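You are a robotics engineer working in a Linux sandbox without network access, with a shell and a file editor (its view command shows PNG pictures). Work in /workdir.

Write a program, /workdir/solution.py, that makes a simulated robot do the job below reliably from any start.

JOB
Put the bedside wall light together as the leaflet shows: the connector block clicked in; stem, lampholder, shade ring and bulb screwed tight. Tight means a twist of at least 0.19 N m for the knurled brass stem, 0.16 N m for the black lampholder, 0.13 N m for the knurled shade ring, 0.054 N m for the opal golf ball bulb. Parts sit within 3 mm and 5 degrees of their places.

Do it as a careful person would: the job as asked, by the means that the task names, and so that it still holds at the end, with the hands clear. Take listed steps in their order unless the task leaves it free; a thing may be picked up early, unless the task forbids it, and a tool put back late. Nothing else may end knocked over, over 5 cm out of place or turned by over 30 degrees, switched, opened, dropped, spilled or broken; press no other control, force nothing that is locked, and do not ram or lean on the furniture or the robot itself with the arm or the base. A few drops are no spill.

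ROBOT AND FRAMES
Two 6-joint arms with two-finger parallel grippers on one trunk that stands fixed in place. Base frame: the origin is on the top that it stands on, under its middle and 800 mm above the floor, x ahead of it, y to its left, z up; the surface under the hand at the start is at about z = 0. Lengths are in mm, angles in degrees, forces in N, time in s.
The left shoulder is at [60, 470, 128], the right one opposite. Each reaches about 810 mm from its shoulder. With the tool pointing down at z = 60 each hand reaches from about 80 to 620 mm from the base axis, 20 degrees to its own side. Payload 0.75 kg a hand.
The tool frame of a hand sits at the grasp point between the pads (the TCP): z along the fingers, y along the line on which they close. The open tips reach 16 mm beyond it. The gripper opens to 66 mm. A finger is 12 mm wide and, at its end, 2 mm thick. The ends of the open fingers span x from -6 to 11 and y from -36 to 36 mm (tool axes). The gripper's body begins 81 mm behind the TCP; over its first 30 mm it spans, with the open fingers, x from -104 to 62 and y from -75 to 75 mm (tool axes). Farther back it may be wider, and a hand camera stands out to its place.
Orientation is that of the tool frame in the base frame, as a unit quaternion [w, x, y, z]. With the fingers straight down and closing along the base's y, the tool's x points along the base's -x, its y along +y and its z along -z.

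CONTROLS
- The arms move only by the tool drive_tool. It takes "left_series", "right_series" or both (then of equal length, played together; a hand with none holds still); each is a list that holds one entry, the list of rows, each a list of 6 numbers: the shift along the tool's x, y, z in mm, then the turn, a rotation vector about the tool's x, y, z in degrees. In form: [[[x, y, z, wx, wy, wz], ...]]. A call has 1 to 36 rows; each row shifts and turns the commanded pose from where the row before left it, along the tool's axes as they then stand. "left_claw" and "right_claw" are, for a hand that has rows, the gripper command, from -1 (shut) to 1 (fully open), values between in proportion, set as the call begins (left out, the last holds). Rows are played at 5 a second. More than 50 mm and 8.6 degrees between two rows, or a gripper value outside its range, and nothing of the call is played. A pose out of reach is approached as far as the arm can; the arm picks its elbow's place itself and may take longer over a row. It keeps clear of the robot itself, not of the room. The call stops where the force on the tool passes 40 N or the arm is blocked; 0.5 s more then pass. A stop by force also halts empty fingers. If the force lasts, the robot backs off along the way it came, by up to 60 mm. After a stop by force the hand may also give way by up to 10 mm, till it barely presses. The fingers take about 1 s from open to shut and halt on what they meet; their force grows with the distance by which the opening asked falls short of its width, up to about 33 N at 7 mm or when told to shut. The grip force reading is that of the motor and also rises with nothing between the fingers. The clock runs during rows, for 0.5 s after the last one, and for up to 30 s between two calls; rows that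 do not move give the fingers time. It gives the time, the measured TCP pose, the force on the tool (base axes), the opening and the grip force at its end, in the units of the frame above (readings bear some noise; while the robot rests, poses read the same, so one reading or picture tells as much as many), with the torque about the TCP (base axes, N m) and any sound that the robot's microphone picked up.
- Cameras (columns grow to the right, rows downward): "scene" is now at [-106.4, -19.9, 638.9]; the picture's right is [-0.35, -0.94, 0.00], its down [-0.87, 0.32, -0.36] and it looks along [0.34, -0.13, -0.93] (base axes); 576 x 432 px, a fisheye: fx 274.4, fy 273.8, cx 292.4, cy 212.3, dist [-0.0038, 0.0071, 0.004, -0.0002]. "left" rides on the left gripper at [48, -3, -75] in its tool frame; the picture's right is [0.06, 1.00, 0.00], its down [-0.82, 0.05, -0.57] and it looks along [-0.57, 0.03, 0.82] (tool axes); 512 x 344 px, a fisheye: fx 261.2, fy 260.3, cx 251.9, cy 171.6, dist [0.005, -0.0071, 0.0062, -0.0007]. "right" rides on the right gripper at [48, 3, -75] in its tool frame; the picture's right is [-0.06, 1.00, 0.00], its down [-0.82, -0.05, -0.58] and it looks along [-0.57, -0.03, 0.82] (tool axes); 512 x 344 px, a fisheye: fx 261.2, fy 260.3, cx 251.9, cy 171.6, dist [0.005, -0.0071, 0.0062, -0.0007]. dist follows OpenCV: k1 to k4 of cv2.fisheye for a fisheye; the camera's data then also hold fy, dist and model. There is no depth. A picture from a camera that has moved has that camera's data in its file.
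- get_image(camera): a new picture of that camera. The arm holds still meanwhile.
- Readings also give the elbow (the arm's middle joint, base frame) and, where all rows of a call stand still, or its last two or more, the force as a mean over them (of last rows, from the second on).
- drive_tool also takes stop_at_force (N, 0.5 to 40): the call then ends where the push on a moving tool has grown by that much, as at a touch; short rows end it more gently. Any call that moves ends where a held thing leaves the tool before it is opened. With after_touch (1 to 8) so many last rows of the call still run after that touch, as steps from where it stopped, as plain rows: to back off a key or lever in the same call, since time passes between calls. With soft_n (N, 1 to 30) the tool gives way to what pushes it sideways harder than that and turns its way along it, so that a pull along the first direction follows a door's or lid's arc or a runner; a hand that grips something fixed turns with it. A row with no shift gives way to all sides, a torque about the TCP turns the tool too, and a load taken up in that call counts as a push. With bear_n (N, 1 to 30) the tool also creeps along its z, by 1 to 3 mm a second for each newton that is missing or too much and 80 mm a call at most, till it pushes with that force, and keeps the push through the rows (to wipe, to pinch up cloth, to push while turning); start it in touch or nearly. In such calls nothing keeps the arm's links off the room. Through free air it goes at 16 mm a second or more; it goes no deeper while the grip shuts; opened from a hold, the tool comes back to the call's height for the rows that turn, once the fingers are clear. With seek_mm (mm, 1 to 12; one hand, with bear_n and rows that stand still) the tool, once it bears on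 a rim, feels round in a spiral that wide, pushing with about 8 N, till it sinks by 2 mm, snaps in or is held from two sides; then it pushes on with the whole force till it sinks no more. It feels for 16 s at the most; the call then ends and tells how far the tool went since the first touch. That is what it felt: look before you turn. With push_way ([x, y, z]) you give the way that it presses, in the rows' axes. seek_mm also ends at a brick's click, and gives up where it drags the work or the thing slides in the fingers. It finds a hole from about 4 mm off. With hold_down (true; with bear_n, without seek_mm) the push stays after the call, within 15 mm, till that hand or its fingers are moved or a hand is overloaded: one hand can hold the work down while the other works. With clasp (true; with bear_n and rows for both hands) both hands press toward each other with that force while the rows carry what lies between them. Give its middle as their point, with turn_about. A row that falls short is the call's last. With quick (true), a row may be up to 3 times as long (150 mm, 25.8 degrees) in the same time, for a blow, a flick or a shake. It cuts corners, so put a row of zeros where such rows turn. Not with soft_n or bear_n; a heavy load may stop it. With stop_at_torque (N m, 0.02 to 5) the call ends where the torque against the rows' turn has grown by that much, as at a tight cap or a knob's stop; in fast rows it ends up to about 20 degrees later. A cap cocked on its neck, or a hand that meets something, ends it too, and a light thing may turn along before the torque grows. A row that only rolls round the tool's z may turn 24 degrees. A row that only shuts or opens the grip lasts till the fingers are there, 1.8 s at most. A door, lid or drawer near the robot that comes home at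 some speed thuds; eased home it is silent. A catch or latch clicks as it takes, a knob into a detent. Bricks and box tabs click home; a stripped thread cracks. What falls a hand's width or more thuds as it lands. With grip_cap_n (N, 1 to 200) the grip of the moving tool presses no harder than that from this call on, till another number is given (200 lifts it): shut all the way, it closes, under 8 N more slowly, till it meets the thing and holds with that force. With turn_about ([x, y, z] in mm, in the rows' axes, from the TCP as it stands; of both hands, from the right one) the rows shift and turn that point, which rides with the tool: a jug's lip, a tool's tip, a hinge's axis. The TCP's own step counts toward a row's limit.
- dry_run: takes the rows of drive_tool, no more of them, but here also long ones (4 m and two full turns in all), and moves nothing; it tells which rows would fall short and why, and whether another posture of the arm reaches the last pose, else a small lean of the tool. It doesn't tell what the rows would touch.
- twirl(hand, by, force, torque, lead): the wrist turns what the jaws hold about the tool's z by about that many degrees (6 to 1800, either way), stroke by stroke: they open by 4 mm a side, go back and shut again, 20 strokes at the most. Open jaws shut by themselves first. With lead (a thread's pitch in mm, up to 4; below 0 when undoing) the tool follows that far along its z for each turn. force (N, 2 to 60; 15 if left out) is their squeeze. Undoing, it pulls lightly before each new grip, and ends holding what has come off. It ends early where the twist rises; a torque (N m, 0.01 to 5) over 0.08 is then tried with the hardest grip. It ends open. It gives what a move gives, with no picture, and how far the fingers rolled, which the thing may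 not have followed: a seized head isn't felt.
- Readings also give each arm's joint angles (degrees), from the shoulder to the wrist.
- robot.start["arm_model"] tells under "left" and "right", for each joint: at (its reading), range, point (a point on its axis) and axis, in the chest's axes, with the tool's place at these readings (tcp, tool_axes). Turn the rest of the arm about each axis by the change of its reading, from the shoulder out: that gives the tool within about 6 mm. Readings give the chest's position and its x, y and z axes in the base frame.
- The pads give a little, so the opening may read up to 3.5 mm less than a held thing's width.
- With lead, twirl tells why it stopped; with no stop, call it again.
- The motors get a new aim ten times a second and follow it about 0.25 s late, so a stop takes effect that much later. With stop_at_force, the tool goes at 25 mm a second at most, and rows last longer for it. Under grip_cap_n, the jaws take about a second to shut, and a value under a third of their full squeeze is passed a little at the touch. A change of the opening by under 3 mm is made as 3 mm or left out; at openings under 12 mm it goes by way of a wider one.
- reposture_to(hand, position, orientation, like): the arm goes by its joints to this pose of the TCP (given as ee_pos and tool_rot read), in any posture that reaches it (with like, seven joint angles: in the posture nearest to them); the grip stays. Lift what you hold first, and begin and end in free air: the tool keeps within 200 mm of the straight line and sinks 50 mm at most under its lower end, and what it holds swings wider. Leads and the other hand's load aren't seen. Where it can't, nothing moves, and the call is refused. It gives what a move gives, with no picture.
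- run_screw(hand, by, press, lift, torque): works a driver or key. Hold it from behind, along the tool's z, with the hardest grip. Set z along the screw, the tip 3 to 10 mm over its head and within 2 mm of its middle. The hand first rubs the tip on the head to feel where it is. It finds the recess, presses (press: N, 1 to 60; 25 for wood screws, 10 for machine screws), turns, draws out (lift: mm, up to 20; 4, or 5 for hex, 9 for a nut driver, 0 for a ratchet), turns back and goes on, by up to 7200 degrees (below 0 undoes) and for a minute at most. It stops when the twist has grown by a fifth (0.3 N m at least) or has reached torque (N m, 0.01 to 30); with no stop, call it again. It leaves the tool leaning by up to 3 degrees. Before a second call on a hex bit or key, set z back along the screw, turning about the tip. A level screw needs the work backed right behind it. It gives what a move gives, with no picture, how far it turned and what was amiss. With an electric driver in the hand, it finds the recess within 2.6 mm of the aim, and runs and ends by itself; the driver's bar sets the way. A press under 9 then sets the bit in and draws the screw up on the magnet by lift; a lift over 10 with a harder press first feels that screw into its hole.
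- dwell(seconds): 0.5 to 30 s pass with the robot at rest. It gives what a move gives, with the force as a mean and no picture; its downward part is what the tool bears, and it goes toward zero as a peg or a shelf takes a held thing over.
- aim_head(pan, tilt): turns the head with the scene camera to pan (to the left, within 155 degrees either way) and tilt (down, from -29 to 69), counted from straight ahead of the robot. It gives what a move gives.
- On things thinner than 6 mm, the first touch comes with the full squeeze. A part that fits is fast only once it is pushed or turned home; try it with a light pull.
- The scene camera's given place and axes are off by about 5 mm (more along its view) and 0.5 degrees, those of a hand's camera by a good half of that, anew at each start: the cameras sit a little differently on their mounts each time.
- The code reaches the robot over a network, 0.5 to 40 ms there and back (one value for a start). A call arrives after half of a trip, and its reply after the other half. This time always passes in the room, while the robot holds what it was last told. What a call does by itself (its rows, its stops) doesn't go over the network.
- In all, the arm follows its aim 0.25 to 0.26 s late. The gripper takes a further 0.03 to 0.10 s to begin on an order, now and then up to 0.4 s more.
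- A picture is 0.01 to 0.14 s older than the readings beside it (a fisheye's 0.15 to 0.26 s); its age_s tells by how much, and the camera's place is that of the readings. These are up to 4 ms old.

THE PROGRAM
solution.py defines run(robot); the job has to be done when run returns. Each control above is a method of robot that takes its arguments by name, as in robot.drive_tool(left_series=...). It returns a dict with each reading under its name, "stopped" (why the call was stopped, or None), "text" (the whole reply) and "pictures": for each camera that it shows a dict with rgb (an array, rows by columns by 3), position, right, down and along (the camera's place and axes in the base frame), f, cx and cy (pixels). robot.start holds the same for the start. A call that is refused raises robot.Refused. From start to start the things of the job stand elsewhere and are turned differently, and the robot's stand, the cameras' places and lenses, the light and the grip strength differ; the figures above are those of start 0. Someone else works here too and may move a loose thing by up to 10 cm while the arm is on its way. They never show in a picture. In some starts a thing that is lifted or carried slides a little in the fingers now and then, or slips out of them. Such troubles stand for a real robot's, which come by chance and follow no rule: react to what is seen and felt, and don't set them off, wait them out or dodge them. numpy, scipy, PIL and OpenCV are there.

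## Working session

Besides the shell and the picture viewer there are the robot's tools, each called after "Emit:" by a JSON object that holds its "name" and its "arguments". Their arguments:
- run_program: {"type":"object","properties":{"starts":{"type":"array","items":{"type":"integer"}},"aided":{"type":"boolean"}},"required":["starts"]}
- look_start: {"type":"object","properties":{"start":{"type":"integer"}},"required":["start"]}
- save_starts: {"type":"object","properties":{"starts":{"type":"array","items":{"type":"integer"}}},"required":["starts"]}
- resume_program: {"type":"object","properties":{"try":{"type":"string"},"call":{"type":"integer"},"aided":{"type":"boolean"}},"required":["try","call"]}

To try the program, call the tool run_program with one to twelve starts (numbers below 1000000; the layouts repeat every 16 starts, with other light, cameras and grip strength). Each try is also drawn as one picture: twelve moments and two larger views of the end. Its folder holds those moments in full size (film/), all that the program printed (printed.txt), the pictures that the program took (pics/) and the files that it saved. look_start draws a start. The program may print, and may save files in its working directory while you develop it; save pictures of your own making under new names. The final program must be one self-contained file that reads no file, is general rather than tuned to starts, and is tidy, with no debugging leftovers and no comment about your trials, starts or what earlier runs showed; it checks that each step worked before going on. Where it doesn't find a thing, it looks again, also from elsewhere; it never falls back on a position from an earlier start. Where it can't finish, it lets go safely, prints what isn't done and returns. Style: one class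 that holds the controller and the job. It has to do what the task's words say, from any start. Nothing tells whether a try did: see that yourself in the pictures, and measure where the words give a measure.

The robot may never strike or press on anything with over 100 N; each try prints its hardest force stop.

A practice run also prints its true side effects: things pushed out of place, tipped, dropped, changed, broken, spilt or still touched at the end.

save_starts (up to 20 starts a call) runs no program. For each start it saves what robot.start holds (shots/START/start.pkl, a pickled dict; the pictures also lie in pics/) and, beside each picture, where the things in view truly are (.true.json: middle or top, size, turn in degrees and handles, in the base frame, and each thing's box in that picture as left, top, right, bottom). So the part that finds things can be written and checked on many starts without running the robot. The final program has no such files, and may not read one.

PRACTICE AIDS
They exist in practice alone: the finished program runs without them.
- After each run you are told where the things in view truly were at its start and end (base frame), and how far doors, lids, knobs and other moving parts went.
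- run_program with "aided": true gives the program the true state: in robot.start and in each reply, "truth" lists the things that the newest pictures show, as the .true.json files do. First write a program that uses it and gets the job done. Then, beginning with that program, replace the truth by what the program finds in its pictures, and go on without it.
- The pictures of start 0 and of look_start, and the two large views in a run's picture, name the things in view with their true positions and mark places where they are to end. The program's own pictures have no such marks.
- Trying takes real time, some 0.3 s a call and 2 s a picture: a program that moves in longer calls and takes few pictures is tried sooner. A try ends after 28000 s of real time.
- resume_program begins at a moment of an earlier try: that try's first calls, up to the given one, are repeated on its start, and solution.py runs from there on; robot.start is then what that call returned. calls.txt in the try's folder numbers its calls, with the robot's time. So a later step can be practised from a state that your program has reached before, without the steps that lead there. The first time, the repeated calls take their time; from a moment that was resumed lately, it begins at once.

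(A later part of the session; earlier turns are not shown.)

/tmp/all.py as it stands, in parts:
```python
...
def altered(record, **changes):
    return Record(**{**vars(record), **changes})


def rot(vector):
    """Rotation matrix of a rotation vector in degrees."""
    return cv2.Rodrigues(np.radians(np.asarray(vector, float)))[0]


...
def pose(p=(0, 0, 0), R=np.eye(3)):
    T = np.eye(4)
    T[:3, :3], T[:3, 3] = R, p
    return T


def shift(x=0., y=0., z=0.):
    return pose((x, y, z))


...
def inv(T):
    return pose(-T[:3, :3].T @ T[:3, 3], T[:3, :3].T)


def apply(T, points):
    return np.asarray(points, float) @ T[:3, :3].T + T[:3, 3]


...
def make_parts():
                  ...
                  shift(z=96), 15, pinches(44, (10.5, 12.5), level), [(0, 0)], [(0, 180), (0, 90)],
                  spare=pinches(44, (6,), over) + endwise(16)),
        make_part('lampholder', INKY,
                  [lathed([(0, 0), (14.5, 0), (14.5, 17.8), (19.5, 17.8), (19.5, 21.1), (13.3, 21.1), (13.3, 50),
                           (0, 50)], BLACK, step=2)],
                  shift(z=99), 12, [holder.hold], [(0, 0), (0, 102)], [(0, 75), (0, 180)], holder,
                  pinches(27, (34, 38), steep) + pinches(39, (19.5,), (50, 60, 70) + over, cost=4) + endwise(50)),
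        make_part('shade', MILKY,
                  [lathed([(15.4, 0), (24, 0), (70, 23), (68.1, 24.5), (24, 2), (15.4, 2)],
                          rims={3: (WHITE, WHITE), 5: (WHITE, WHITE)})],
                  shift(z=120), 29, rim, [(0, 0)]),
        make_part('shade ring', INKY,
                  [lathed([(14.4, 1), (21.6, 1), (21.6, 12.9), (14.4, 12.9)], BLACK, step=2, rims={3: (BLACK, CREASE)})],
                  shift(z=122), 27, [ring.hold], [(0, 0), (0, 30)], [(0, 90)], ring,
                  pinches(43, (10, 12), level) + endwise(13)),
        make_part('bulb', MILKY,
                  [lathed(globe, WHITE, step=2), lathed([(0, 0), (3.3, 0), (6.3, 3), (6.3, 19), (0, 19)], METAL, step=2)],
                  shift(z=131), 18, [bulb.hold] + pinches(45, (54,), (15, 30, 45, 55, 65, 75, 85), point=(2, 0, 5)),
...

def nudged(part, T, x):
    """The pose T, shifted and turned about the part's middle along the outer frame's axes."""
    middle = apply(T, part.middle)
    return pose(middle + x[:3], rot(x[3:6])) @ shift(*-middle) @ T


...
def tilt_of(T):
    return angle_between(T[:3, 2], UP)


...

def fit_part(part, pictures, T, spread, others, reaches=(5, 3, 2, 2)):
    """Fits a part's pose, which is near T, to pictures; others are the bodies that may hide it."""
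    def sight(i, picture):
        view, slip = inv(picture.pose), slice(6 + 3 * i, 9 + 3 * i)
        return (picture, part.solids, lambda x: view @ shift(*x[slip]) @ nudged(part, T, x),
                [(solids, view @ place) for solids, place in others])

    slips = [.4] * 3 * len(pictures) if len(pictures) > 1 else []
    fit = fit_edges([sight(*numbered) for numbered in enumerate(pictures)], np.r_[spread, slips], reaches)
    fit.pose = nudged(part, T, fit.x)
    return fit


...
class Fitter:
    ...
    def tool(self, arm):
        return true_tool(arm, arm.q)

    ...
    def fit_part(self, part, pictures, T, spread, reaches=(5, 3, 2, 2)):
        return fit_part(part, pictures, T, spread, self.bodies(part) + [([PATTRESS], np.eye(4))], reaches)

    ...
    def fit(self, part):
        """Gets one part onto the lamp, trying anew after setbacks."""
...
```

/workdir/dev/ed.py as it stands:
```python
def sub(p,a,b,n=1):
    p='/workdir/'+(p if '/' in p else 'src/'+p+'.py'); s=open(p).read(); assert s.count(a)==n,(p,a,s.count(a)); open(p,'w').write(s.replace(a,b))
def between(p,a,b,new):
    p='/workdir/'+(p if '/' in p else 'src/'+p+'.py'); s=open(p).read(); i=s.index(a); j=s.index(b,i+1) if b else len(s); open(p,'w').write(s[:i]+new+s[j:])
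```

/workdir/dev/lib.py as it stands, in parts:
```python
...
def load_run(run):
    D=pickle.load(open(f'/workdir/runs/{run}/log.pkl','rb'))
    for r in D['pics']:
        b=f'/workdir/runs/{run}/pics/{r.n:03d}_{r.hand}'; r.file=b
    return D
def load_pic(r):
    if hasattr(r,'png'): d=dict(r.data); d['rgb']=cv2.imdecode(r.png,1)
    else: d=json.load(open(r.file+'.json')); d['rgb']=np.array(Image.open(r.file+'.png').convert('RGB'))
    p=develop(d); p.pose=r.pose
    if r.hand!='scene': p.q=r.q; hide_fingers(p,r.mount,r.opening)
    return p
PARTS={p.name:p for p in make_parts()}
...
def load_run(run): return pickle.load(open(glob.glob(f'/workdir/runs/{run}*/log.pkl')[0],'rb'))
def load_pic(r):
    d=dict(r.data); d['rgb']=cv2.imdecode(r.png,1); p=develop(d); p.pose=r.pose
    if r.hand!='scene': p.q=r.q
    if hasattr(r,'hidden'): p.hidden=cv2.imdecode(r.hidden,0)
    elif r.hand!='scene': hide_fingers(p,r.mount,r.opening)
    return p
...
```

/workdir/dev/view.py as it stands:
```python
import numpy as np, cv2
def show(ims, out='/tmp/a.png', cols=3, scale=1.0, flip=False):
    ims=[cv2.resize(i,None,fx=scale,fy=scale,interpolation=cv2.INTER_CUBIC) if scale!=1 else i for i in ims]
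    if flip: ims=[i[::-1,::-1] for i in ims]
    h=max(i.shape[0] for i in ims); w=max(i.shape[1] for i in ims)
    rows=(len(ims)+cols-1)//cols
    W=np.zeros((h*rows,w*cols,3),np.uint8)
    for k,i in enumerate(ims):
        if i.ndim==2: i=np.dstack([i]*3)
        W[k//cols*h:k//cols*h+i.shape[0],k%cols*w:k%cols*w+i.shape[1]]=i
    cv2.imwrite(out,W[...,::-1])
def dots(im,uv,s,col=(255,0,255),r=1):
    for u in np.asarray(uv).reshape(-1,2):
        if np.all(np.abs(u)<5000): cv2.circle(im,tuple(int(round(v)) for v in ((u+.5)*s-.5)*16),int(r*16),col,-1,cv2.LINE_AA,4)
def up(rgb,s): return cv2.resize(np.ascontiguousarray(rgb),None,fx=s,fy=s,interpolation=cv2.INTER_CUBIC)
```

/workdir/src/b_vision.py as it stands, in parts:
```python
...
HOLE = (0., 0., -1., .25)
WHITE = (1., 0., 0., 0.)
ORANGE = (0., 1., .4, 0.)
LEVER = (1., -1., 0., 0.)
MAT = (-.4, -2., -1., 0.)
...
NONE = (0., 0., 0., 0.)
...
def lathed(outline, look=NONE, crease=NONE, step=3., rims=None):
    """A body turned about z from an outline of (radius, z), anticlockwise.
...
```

View /tmp/a.png

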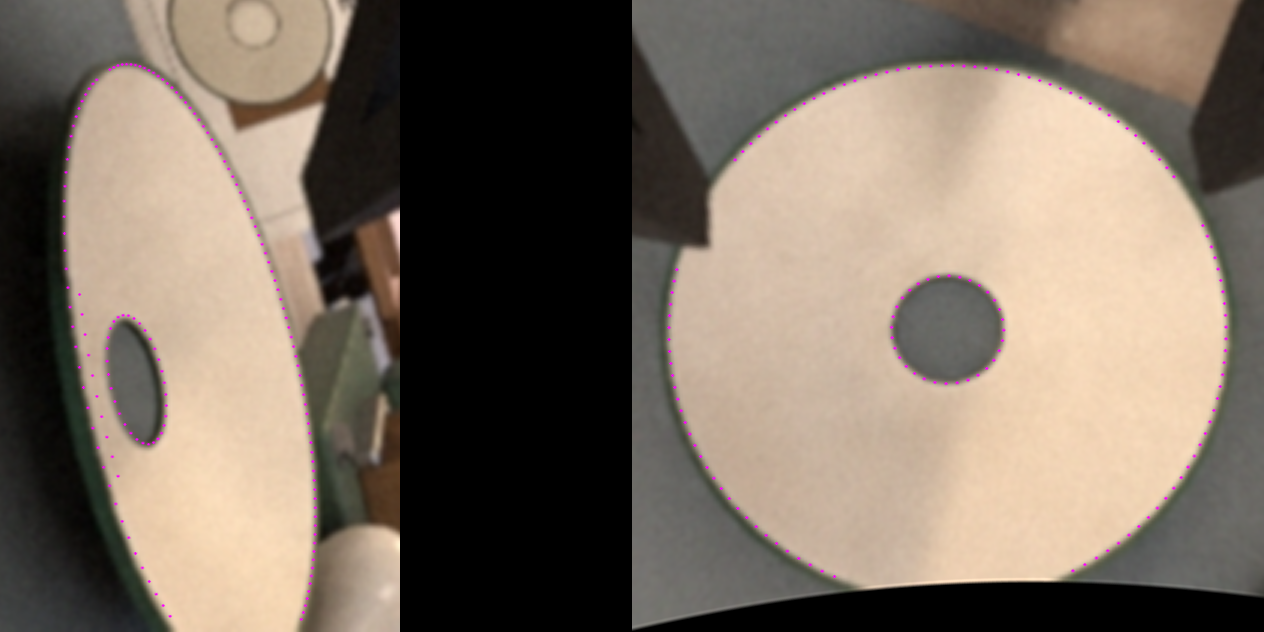

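```bash
cd /workdir; python3 - <<'E'
exec(open('dev/ed.py').read())
sub('d_shapes',"""[lathed([(15.4, 0), (24, 0), (70, 23), (68.1, 24.5), (24, 2), (15.4, 2)],
                          rims={3: (WHITE, WHITE), 5: (WHITE, WHITE)})],""","""[lathed([(15.4, 0), (24, 0), (70, 21.8), (68.2, 22.1), (68.2, 24.2), (24, 1.7), (15.4, 1.7)],
                          rims={3: (NONE, WHITE), 4: (WHITE, NONE), 6: (WHITE, DARK)})],""")
sub('b_vision',"WHITE = (1., 0., 0., 0.)\n","WHITE = (1., 0., 0., 0.)\nDARK = (-1., 0., 0., 0.)\n")
sub('d_shapes','''def nudged(part, T, x):
    """The pose T, shifted and turned about the part's middle along the outer frame's axes."""
    middle = apply(T, part.middle)
    return pose(middle + x[:3], rot(x[3:6])) @ shift(*-middle) @ T''','''def nudged(T, pivot, x):
    """The pose T, shifted and turned about a pivot along the outer frame's axes."""
    return pose(pivot + x[:3], rot(x[3:6])) @ shift(*-pivot) @ T''')
sub('g_search','''reaches=(5, 3, 2, 2)):
    """Fits a part's pose, which is near T, to pictures; others are the bodies that may hide it."""
''','''reaches=(5, 3, 2, 2), pivot=None):
    """Fits a part's pose, which is near T, to pictures; others are the bodies that may hide it."""
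    pivot = apply(T, part.middle) if pivot is None else pivot

''')
sub('g_search',"nudged(part, T, x)","nudged(T, pivot, x)")
sub('g_search',"nudged(part, T, fit.x)","nudged(T, pivot, fit.x)")
E
grep -n "nudged(" src/*.py
cat > /tmp/t.py <<'E'
exec(open('dev/lib.py').read())
D=load_run('022_start0'); part=PARTS['shade']
PINCH=np.array([2.,0,12])
g0=None
for r in D['pics']:
    if getattr(r,'held',None)!='shade': g0=None; continue
    if g0 is None: g0=r.grip
    p=load_pic(r); tool=p.pose@inv(r.mount); p=altered(p,pose=r.mount)
    t=r.truth['enamel dish shade']; b=r.truth['oak wall light pattress']['centre']; true=np.array(t['centre'])-(b[0],b[1],0)
    print(r.n,'true',true,t['tilt'],'o',r.opening,'fresh','enamel dish shade' in r.fresh, 'pattress',b)
    for spread,reaches in (((.8,.3,.15,3,3,1),(8,5,3,2,2)),((2,.3,2,4,4,2),(8,5,3,2,2))):
        f=fit_part(part,[p],g0,spread,(),reaches,PINCH); T=tool@f.pose
        print('    %.2f of %d'%(f.share,f.count),f.x,'err',apply(T,(0,0,12.5))-true,'t%.1f'%tilt_of(T),'foot',T[:3,3],'sd',np.sqrt(np.diag(np.linalg.inv(f.evidence+np.diag(np.array(spread)**-2.)))))
E
python3 /tmp/t.py | head -40
```

```text
src/d_shapes.py:125:def nudged(T, pivot, x):
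src/g_search.py:101:        return (picture, part.solids, lambda x: view @ shift(*x[slip]) @ nudged(T, pivot, x),
src/g_search.py:106:    fit.pose = nudged(T, pivot, fit.x)
src/n_look.py:203:            slid = max((fit_part(part, [picture], nudged(part, arm.grip, np.array([x, 0, z, 0, turned, 0])),
385 true [  45. -195.   50.] 4 o 1.6 fresh True pattress [260.0, -10.0, 40.0]
    0.48 of 100 [-0.23 -0.16  0.01 -2.15  0.94 -0.95] err [-2.16  0.74  0.33] t3.7 foot [  42.05 -194.47   37.86] sd [0.74 0.26 0.15 0.15 0.64 0.5 ]
    0.51 of 103 [-0.82 -0.14  1.78 -1.92  0.62 -1.84] err [-0.17  1.08 -0.41] t4.0 foot [  44.03 -194.27   37.12] sd [1.71 0.27 1.58 0.29 1.37 0.91]
387 true [ -5.  -4. 175.] 3 o 1.6 fresh True pattress [260.0, -10.0, 40.0]
    0.47 of 99 [ 0.28  0.15  0.01 -2.19  2.85  0.42] err [ 1.88 -5.    1.11] t2.0 foot [ -3.47  -9.26 163.62] sd [0.75 0.25 0.15 0.13 0.77 0.51]
    0.46 of 100 [ 0.7   0.08  0.78 -2.1   2.7   0.37] err [ 2.54 -4.64  0.86] t1.9 foot [ -2.8   -8.87 163.37] sd [1.73 0.26 1.66 0.29 1.44 0.91]
484 true [-107.  -13.   48.] 2 o 1.6 fresh True pattress [266.0, -11.0, 44.0]
    0.65 of 88 [-0.51  0.26  0.01  2.59 -1.95  1.24] err [ 2.19 -6.14  1.18] t2.2 foot [-104.72  -19.62   36.69] sd [0.74 0.21 0.15 0.12 0.63 0.43]
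    0.66 of 89 [-0.96  0.22  1.25  2.39 -1.71  1.11] err [ 3.07 -5.47  0.74] t2.1 foot [-103.81  -18.93   36.24] sd [1.71 0.21 1.58 0.27 1.37 0.83]
488 true [ -1.   5. 173.] 2 o 1.6 fresh True pattress [266.0, -11.0, 44.0]
    0.60 of 81 [-0.8   0.26  0.    3.62 -5.76  1.52] err [10.82 -6.65  1.6 ] t2.0 foot [ 10.24  -1.57 162.1 ] sd [0.74 0.21 0.15 0.12 0.66 0.49]
    0.39 of 85 [-2.66  0.2   0.38  2.54 -3.11  3.4 ] err [10.26 -6.4   2.43] t1.6 foot [  9.13  -1.73 162.93] sd [1.68 0.27 1.65 0.3  1.38 0.87]
529 true [-10.   1. 160.] 6 o 1.6 fresh True pattress [266.0, -11.0, 44.0]
    0.59 of 87 [-0.49  0.38 -0.    1.83  0.36  1.51] err [-0.34 -1.99 -0.47] t5.3 foot [ -9.21  -1.25 147.08] sd [0.74 0.18 0.15 0.11 0.63 0.45]
    0.59 of 87 [-0.91  0.31 -0.13  1.82  0.57  1.55] err [-0.1  -1.86 -0.43] t5.2 foot [ -9.    -1.15 147.12] sd [1.69 0.19 1.52 0.27 1.4  0.88]
531 true [  3.   0. 180.] 1 o 1.6 fresh True pattress [266.0, -11.0, 44.0]
    0.59 of 88 [-0.47  0.44  0.    2.06  0.75  1.49] err [-1.09 -2.18 -0.91] t0.2 foot [  1.9   -2.13 166.59] sd [0.74 0.2  0.15 0.12 0.63 0.45]
    0.60 of 88 [-0.94  0.37  1.07  1.84  0.68  1.6 ] err [-1.54 -1.18 -1.25] t0.4 foot [  1.4   -1.12 166.25] sd [1.69 0.21 1.38 0.26 1.4  0.89]
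536 true [  3.   1. 170.] 0 o 1.6 fresh True pattress [266.0, -11.0, 44.0]
    0.58 of 87 [-0.54  0.38 -0.    1.87  0.82  1.71] err [-0.88 -1.23 -1.39] t0.8 foot [  1.96  -0.15 156.11] sd [0.73 0.19 0.15 0.11 0.64 0.46]
    0.60 of 87 [-0.96  0.32  0.94  1.66  0.77  1.73] err [-1.29 -0.37 -1.67] t1.0 foot [  1.5    0.73 155.83] sd [1.69 0.21 1.46 0.27 1.4  0.89]
540 true [  3.  -2. 166.] 0 o 1.6 fresh True pattress [265.0, -11.0, 44.0]
    0.60 of 87 [-0.5   0.34  0.    1.62  0.72  1.61] err [-1.6  -0.13 -1.11] t1.1 foot [  1.21  -2.   152.39] sd [0.74 0.18 0.15 0.11 0.64 0.47]
    0.61 of 87 [-0.96  0.23  0.91  1.46  0.75  1.84] err [-1.93  0.73 -1.45] t1.3 foot [  0.82  -1.15 152.05] sd [1.68 0.2  1.47 0.27 1.39 0.9 ]
544 true [  3.  -2. 166.] 0 o 1.6 fresh True pattress [265.0, -11.0, 44.0]
    0.62 of 87 [-0.52  0.38  0.    1.51  0.73  1.63] err [-1.67 -0.07 -1.16] t1.1 foot [  1.11  -1.94 152.34] sd [0.73 0.18 0.15 0.11 0.63 0.46]
    0.63 of 87 [-0.96  0.27  1.08  1.3   0.75  1.78] err [-2.15  0.86 -1.53] t1.4 foot [  0.58  -1.01 151.97] sd [1.68 0.19 1.45 0.27 1.39 0.89]
550 true [  4.  -4. 166.] 0 o 1.6 fresh True pattress [265.0, -11.0, 44.0]
    0.62 of 87 [-0.52  0.38  0.    1.45  0.87  1.68] err [-2.46 -1.03 -0.57] t0.6 foot [  1.42  -4.98 152.93] sd [0.73 0.17 0.15 0.11 0.63 0.46]
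    0.63 of 87 [-0.96  0.25  1.    1.26  0.92  1.88] err [-2.87 -0.17 -0.95] t0.9 foot [  0.94  -4.12 152.55] sd [1.68 0.19 1.46 0.27 1.39 0.9 ]
556 true [  3.   0. 167.] 1 o 1.6 fresh True pattress [265.0, -11.0, 44.0]
    0.62 of 88 [-0.49  0.43  0.    1.82  1.03  1.59] err [-1.12 -1.19 -0.39] t0.0 foot [  1.88  -1.19 154.11] sd [0.73 0.18 0.15 0.11 0.64 0.46]
    0.64 of 88 [-0.96  0.32  1.33  1.55  0.85  1.76] err [-1.67  0.05 -0.84] t0.3 foot [  1.28   0.08 153.66] sd [1.68 0.2  1.44 0.26 1.4  0.89]
562 true [  2.  -3. 166.] 1 o 1.6 fresh True pattress [265.0, -10.0, 44.0]
    0.63 of 87 [-0.46  0.39  0.    1.27  1.52  1.62] err [-1.15  0.22 -1.1 ] t1.3 foot [  0.62  -2.62 152.4 ] sd [0.73 0.18 0.15 0.11 0.63 0.46]
    0.64 of 88 [-0.84  0.25  1.02  1.09  1.58  1.91] err [-1.6   1.08 -1.49] t1.5 foot [  0.11  -1.79 152.01] sd [1.68 0.2  1.41 0.26 1.39 0.9 ]
565 true [  6.  -3. 167.] 1 o 1.6 fresh True pattress [265.0, -10.0, 44.0]
    0.62 of 87 [-0.46  0.42  0.01  1.81  1.39  1.57] err [-1.56  0.46 -1.01] t0.5 foot [  4.46  -2.44 153.49] sd [0.73 0.19 0.15 0.12 0.63 0.46]
    0.63 of 88 [-0.85  0.3   1.24  1.59  1.44  1.83] err [-2.16  1.44 -1.46] t0.5 foot [  3.79  -1.47 153.04] sd [1.68 0.2  1.41 0.26 1.39 0.89]
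570 true [  3.   0. 166.] 0 o 1.6 fresh True pattress [265.0, -10.0, 44.0]Exception ignored on flushing sys.stdout:
BrokenPipeError: [Errno 32] Broken pipe
```

```bash
cd /workdir && wc -l src/*.py
```

```text
   86 src/a_geom.py
  273 src/b_vision.py
  179 src/c_arm.py
  136 src/d_shapes.py
   78 src/e_room.py
   56 src/f_sight.py
  171 src/g_search.py
  136 src/m_motion.py
  212 src/n_look.py
  162 src/o_handle.py
  227 src/p_job.py
    4 src/z_run.py
 1720 total
```

```bash
cd /workdir && cat src/a_geom.py src/b_vision.py
```

```text
from itertools import islice, product
from types import SimpleNamespace as Record

import cv2
import numpy as np
from scipy.spatial.distance import cdist
from scipy.spatial.transform import Rotation

# ---------------------------------------------------------------- geometry

UP = np.array([0., 0., 1.])


def altered(record, **changes):
    return Record(**{**vars(record), **changes})


def rot(vector):
    """Rotation matrix of a rotation vector in degrees."""
    return cv2.Rodrigues(np.radians(np.asarray(vector, float)))[0]


def rot_vector(matrix):
    return Rotation.from_matrix(matrix).as_rotvec(degrees=True)


def unit(v):
    v = np.asarray(v, float)
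    return v / (np.linalg.norm(v, axis=-1, keepdims=True) + 1e-12)


def pose(p=(0, 0, 0), R=np.eye(3)):
    T = np.eye(4)
    T[:3, :3], T[:3, 3] = R, p
    return T


def shift(x=0., y=0., z=0.):
    return pose((x, y, z))


def turn(x=0., y=0., z=0.):
    return pose(R=rot((x, y, z)))


def twist(v):
    """Pose of a six-vector: a shift and a rotation vector."""
    return pose(v[:3], rot(v[3:6]))


def untwist(T):
    return np.r_[T[:3, 3], rot_vector(T[:3, :3])]


def inv(T):
    return pose(-T[:3, :3].T @ T[:3, 3], T[:3, :3].T)


def apply(T, points):
    return np.asarray(points, float) @ T[:3, :3].T + T[:3, 3]


def nearest_rotation(M):
    u, _, v = np.linalg.svd(M)
    return u @ v


def wrap(angle, period=360.):
    return (angle + period / 2) % period - period / 2


def heading(v):
    return np.degrees(np.arctan2(v[1], v[0]))


def angle_between(a, b):
    return np.degrees(np.arccos(np.clip(unit(a) @ unit(b), -1, 1)))


def swing(a, b):
    """The least rotation that takes direction a to direction b."""
    axis = np.cross(a, b)
    if np.linalg.norm(axis) < 1e-9:
        axis = np.cross(a, (0.6, 0.8, 0.))
    return rot(unit(axis) * angle_between(a, b))


# ------------------------------------------------------------------ solids

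# How an edge shows: weights of the fall, from inside to outside, of the
# brightness, the redness and the yellowness, and of any step in brightness.
OAK = (0., 1.6, .6, 0.)
STEEL = (0., -1.6, -.6, 0.)
BRASS = (0., 0., 1., .25)
BLACK = (-1., 2., 0., 0.)
METAL = (0., .5, 0., .6)
HOLE = (0., 0., -1., .25)
WHITE = (1., 0., 0., 0.)
DARK = (-1., 0., 0., 0.)
ORANGE = (0., 1., .4, 0.)
LEVER = (1., -1., 0., 0.)
MAT = (-.4, -2., -1., 0.)
CREASE = (0., 0., 0., 1.)
NONE = (0., 0., 0., 0.)


def edge_rows(points, tangents, outward, look):
    """A row for each point of an edge: its place, tangent, outward direction and look."""
    rows = np.empty((len(points), 13))
    rows[:, :3], rows[:, 3:6], rows[:, 6:9], rows[:, 9:] = points, tangents, outward, look
    return rows


def move_edges(T, edges):
    R = T[:3, :3].T
    return np.hstack([edges[:, :3] @ R + T[:3, 3], edges[:, 3:6] @ R, edges[:, 6:9] @ R, edges[:, 9:]])


def box(low, high, look=NONE, crease=NONE, step=4., fillet=0.):
    """A box between two corners, its edges rounded by the fillet."""
    low, high = np.array(low, float), np.array(high, float)
    middle, half = (low + high) / 2, (high - low) / 2

    def distance(p):
        over = np.abs(p - middle) - half + fillet
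        return np.linalg.norm(np.maximum(over, 0), axis=-1) + np.minimum(over.max(-1), 0) - fillet

    def contains(p):
        return np.all(np.abs(p - middle) < half - .15 - .35 * fillet, -1)

    def edges(eye):
        rows, axes, ends = [np.zeros((0, 13))], np.eye(3), {-1: low + fillet, 1: high - fillet}
        for (i, j, k), a, b in product(((0, 1, 2), (1, 2, 0), (2, 0, 1)), (-1, 1), (-1, 1)):
            faces = int(a * (eye[j] - ends[a][j]) > 0) + int(b * (eye[k] - ends[b][k]) > 0)
            shows = (NONE, look, crease)[faces]
            if any(shows):
                run = np.linspace(ends[-1][i], ends[1][i], int(2 * (half[i] - fillet) / step + .01) + 2)
                foot, out = ends[a][j] * axes[j] + ends[b][k] * axes[k], a * axes[j] + b * axes[k]
                side = unit((eye - foot)[k] * axes[j] - (eye - foot)[j] * axes[k])
                foot = foot + fillet * (side * np.sign(side @ out) if faces == 1 else unit(out))
                rows.append(edge_rows(run[1:-1, None] * axes[i] + foot, axes[i], out, shows))
        return np.vstack(rows)

    def skin(spacing):
        grid = np.stack(np.meshgrid(*(np.linspace(a, b, int((b - a) / spacing) + 2) for a, b in zip(low, high))), -1)
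        return grid[np.any((grid == low) | (grid == high), -1)]

    return Record(middle=middle, radius=np.linalg.norm(half), distance=distance, contains=contains, edges=edges, skin=skin)


def lathed(outline, look=NONE, crease=NONE, step=3., rims=None):
    """A body turned about z from an outline of (radius, z), anticlockwise.

    rims may give a corner of the outline its own looks, as an outer edge and as a crease;
    a crease's outside is the side that comes first in the outline.
    """
    outline = np.array(outline, float)
    sides = np.roll(outline, -1, 0) - outline
    normals = unit(sides)[:, ::-1] * (1, -1)
    low, (width, top) = outline[:, 1].min(), outline.max(0)
    grid = np.zeros((int(10 * (top - low)) + 11, int(10 * width) + 6), np.uint8)
    cv2.fillPoly(grid, [np.rint(10 * (outline - (0, low - .5))).astype(np.int32)], 1)
    grid = cv2.erode(grid, np.ones((5, 5), np.uint8)) > 0

    def distance(p):
        flat = np.stack([np.hypot(p[..., 0], p[..., 1]), p[..., 2]], -1)[..., None, :] - outline
        run = np.clip(np.sum(flat * sides, -1) / np.sum(sides ** 2, -1), 0, 1)
        return np.linalg.norm(flat - run[..., None] * sides, axis=-1).min(-1) * np.where(contains(p), -1, 1)

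    def contains(p):
        row = np.clip(10 * (p[..., 2] - low + .5), 0, grid.shape[0] - 1).astype(int)
        column = np.minimum(10 * np.hypot(p[..., 0], p[..., 1]), grid.shape[1] - 1).astype(int)
        return grid[row, column]

    def edges(eye):
        rows = []
        away, bearing = np.hypot(eye[0], eye[1]) + 1e-6, np.arctan2(eye[1], eye[0])
        for i, (r, z) in enumerate(outline):
            n0, n1, side = normals[i - 1], normals[i], sides[i]
            if r > 0:
                a = np.linspace(0, 2 * np.pi, max(12, int(2 * np.pi * r / step)), endpoint=False)
                out = np.c_[np.cos(a), np.sin(a), 0 * a]
                faces = sum((n[0] * (out @ eye - r) + n[1] * (eye[2] - z) > 0).astype(int) for n in (n0, n1))
                convex = n0[0] * n1[1] - n0[1] * n1[0] > 0
                n = np.where(faces[:, None] == 2, (n0 + n1)[::-1] * (1, -1), n0 + n1)
                looks = (rims or {}).get(i, (look if convex else NONE, crease if n0 @ n1 < .8 else NONE))
                rows.append(edge_rows(r * out + z * UP, out[:, [1, 0, 2]] * (-1, 1, 0), n[:, :1] * out + n[:, 1:] * UP,
                                      np.array((NONE,) + looks)[faces]))
            cosine = (r - n1[1] / n1[0] * (eye[2] - z)) / away if n1[0] > .1 else 2
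            for way in (-1, 1) if abs(cosine) < 1 else ():
                a = bearing + way * np.arccos(cosine)
                frame = np.array([[np.cos(a), np.sin(a), 0], UP])
                run = np.linspace(0, 1, int(np.linalg.norm(side) / step + .01) + 2)[1:-1, None]
                rows.append(edge_rows((outline[i] + run * side) @ frame, unit(side) @ frame, n1 @ frame, look))
        rows = np.vstack(rows)
        rows = rows[np.any(rows[:, 9:], 1)]
        beside = rows[:, :3] + .8 * unit(rows[:, 6:9])
        behind = beside[:, None] + unit(beside - eye)[:, None] * np.arange(1, 45, 1.5)[:, None]
        return rows[~(np.all(rows[:, 9:] == look, 1) & contains(behind).any(1))]

    def skin(spacing):
        return np.array([(r * np.cos(a), r * np.sin(a), z) for corner, side in zip(outline, sides)
                         for r, z in np.linspace(corner, corner + side, int(np.linalg.norm(side) / spacing) + 1, False)
                         for a in np.linspace(0, 2 * np.pi, 4 * int(1.6 * r / spacing) + 4, False)])

    return Record(middle=np.array([0, 0, (low + top) / 2]), radius=np.hypot(width, (top - low) / 2),
                  distance=distance, contains=contains, edges=edges, skin=skin)


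def in_sight(points, bodies):
    """Which points the camera sees past the bodies, each given as (solids, pose in the camera's frame)."""
    seen = np.ones(len(points), bool)
    rays, far = unit(points), np.linalg.norm(points, axis=1)
    spread = np.linspace(0, 1, 70) ** 1.5
    for solids, T in bodies:
        for solid in solids:
            middle = apply(T, solid.middle)
            closest = rays @ middle
            half = np.sqrt(np.clip(solid.radius ** 2 - middle @ middle + closest ** 2, 0, None))
            near, end = np.maximum(closest - half, 0), np.minimum(closest + half, far - .5)
            test = np.flatnonzero(seen & (end > near))
            if len(test):
                depth = end[test, None] - spread * (end - near)[test, None]
                seen[test] = ~solid.contains(apply(inv(T), rays[test, None] * depth[..., None])).any(1)
    return seen


# ---------------------------------------------------------------- pictures

def develop(data):
    """A fisheye picture with its lens, split into brightness, redness and yellowness."""
    axes = np.array([data['right'], data['down'], data['along']], float).T
    rgb = cv2.GaussianBlur(data['rgb'].astype(np.float32), (0, 0), .6)
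    r, g, b = cv2.split(np.log(cv2.GaussianBlur(rgb, (0, 0), .5) + 10))
    return Record(focal=np.array([data['f'], data['fy']]), centre=np.array([data['cx'], data['cy']]),
                  dist=np.array(data['dist']), given=pose(data['position'], nearest_rotation(axes)),
                  rgb=rgb, tones=np.dstack([(r + g + b) / 3, r - g, g - b]),
                  size=np.array(r.shape[::-1]), hidden=np.zeros(r.shape, np.uint8))


def stretch(picture, angle):
    a, k = angle * angle, picture.dist
    return 1 + a * (k[0] + a * (k[1] + a * (k[2] + a * k[3])))


def project(picture, points):
    """Pixels of points that are given in the camera's frame."""
    radius = np.hypot(points[..., 0], points[..., 1]) + 1e-9
    angle = np.minimum(np.arctan2(radius, points[..., 2]), 1.6)
    scale = angle * stretch(picture, angle) / radius
    return points[..., :2] * scale[..., None] * picture.focal + picture.centre


def rays_of(picture, pixels):
    m = (np.asarray(pixels, float) - picture.centre) / picture.focal
    angle = radius = np.hypot(m[..., 0], m[..., 1]) + 1e-9
    for _ in range(5):
        angle = radius / stretch(picture, angle)
    return np.concatenate([m * (np.sin(angle) / radius)[..., None], np.cos(angle)[..., None]], -1)


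def sample(image, pixels):
    grid = pixels.reshape(len(pixels), -1, 2).astype(np.float32)
    values = cv2.remap(image, grid, None, cv2.INTER_LINEAR, borderMode=cv2.BORDER_REPLICATE)
    return values.reshape(pixels.shape[:-1] + image.shape[2:])


def shown(picture, pixels):
    """Which pixels lie in the picture and are not hidden by the robot."""
    inside = np.all((pixels > 3) & (pixels < picture.size - 4), -1)
    inside &= np.linalg.norm((pixels - picture.centre) / picture.focal, axis=-1) < 1.03
    at = np.clip(np.rint(pixels).astype(int), 0, picture.size - 1)
    return inside & (picture.hidden[at[..., 1], at[..., 0]] == 0)


def marks(picture, edges):
    """Pixels and outward normals of edges that are given in the camera's frame."""
    at = project(picture, edges[:, :3])
    normal = unit(project(picture, edges[:, :3] + .1 * edges[:, 3:6]) - at)[:, ::-1] * (1, -1)
    outward = project(picture, edges[:, :3] + .1 * edges[:, 6:9]) - at
    return at, normal * np.where(np.sum(normal * outward, 1) < 0, -1, 1)[:, None]


def profiles(image, at, normal, steps):
    along = normal[:, ::-1] * (1, -1)
    line = at[:, None] + steps[None, :, None] * normal[:, None]
    return sum(sample(image, line + side * along[:, None]) for side in (-1.3, 0, 1.3)) / 3


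def response(fall, look):
    return np.sum(fall * look[..., :3], -1) + np.abs(fall[..., 0]) * look[..., 3]


def find_edges(picture, at, normal, look, reach):
    """How far along each normal its edge lies, and how clearly it shows."""
    steps = np.arange(-reach - 1.5, reach + 1.75, .5)
    tones = profiles(picture.tones, at, normal, steps)
    strength = response(tones[:, :-4] - tones[:, 4:], look[:, None])
    steps, before, here, after = steps[3:-3], strength[:, :-2], strength[:, 1:-1], strength[:, 2:]
    peaks = np.where((here >= before) & (here > after), here, 0)
    best = np.argmax(np.sqrt(np.clip(peaks, 0, .5)) * np.exp(-.5 * (steps / reach) ** 2), 1)
    pick = np.arange(len(at)), best
    bend = np.minimum(before[pick] - 2 * here[pick] + after[pick], -1e-6)
    offset = steps[best] + np.clip(.25 * (before[pick] - after[pick]) / bend, -.5, .5)
    steps = np.arange(-2.5, 2.75, .5)
    colours = profiles(picture.rgb, at + offset[:, None] * normal, normal, steps)
    slope = np.sum(np.diff(colours, axis=1) * unit(colours[:, -1] - colours[:, 0])[:, None], -1)
    slope = np.clip(slope, 0, None) ** 2 + 1e-6
    offset += np.clip(slope @ (steps[1:] - .25) / slope.sum(1), -1, 1)
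    return offset, np.clip((peaks[pick] - .03) / .12, 0, 1)


def visible_edges(picture, solids, T, others=()):
    """The edges of a body that show in the picture, in the body's frame; T is its pose in the camera's."""
    edges = np.vstack([solid.edges(inv(T)[:3, 3]) for solid in solids])
    edges = edges[shown(picture, project(picture, apply(T, edges[:, :3])))]
    return edges[in_sight(apply(T, edges[:, :3]), [(solids, T)] + list(others))]


def fit_edges(sights, spread, reaches=(8, 5, 3, 2, 2), x=None):
    """Fits bodies to the edges in pictures.

    A sight is (picture, solids, place, others): place(x) is the pose of the solids in the
    camera's frame and others are the bodies that may hide them.  The unknowns x are
    expected near zero, within spread.  Support counts the points that lie on an edge.
    """
    spread = np.asarray(spread, float)
    x = np.zeros(len(spread)) if x is None else np.array(x, float)
    for reach in reaches:
        slopes, offsets, weights = [np.zeros((0, len(x)))], [np.zeros(0)], [np.zeros(0)]
        for picture, solids, place, others in sights:
            T = place(x)
            edges = visible_edges(picture, solids, T, others)
            if len(edges):
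                at, normal = marks(picture, move_edges(T, edges))
                offset, clear = find_edges(picture, at, normal, edges[:, 9:], reach)
                nudged = np.array([apply(place(x + d), edges[:, :3]) for d in .01 * np.eye(len(x))])
                slopes.append(100 * np.sum((project(picture, nudged) - at) * normal, -1).T)
                offsets.append(offset)
                weights.append(clear)
        A, b, clear = np.vstack(slopes), np.concatenate(offsets), np.concatenate(weights)
        step = np.zeros(len(x))
        for width in reach * np.array([1., .7, .5, .4, .4, .4]):
            w = clear / (1 + ((b - A @ step) / width) ** 2) ** 2
            evidence = A.T @ (A * w[:, None])
            step = np.linalg.solve(evidence + np.diag(spread ** -2.), A.T @ (w * b) - x / spread ** 2)
        x = x + step
    support = np.sum(clear * np.exp(-.5 * ((b - A @ step) / .8) ** 2))
    return Record(x=x, evidence=evidence, support=support, count=len(b), share=support / max(len(b), 1))


def edge_scores(picture, edges, poses, blur=1.5):
    """How well a body's edges lie on the picture's at each of several poses close to each other."""
    normal = marks(picture, move_edges(poses[len(poses) // 2], edges))[1]
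    at = project(picture, np.einsum('kij,nj->kni', poses[:, :3, :3], edges[:, :3]) + poses[:, None, :3, 3])
    tones = cv2.GaussianBlur(picture.tones, (0, 0), blur)
    fall = sample(tones, at - 1.5 * blur * normal) - sample(tones, at + 1.5 * blur * normal)
    return np.mean(np.tanh(response(fall, edges[:, 9:]) / .3) * shown(picture, at), 1)
```

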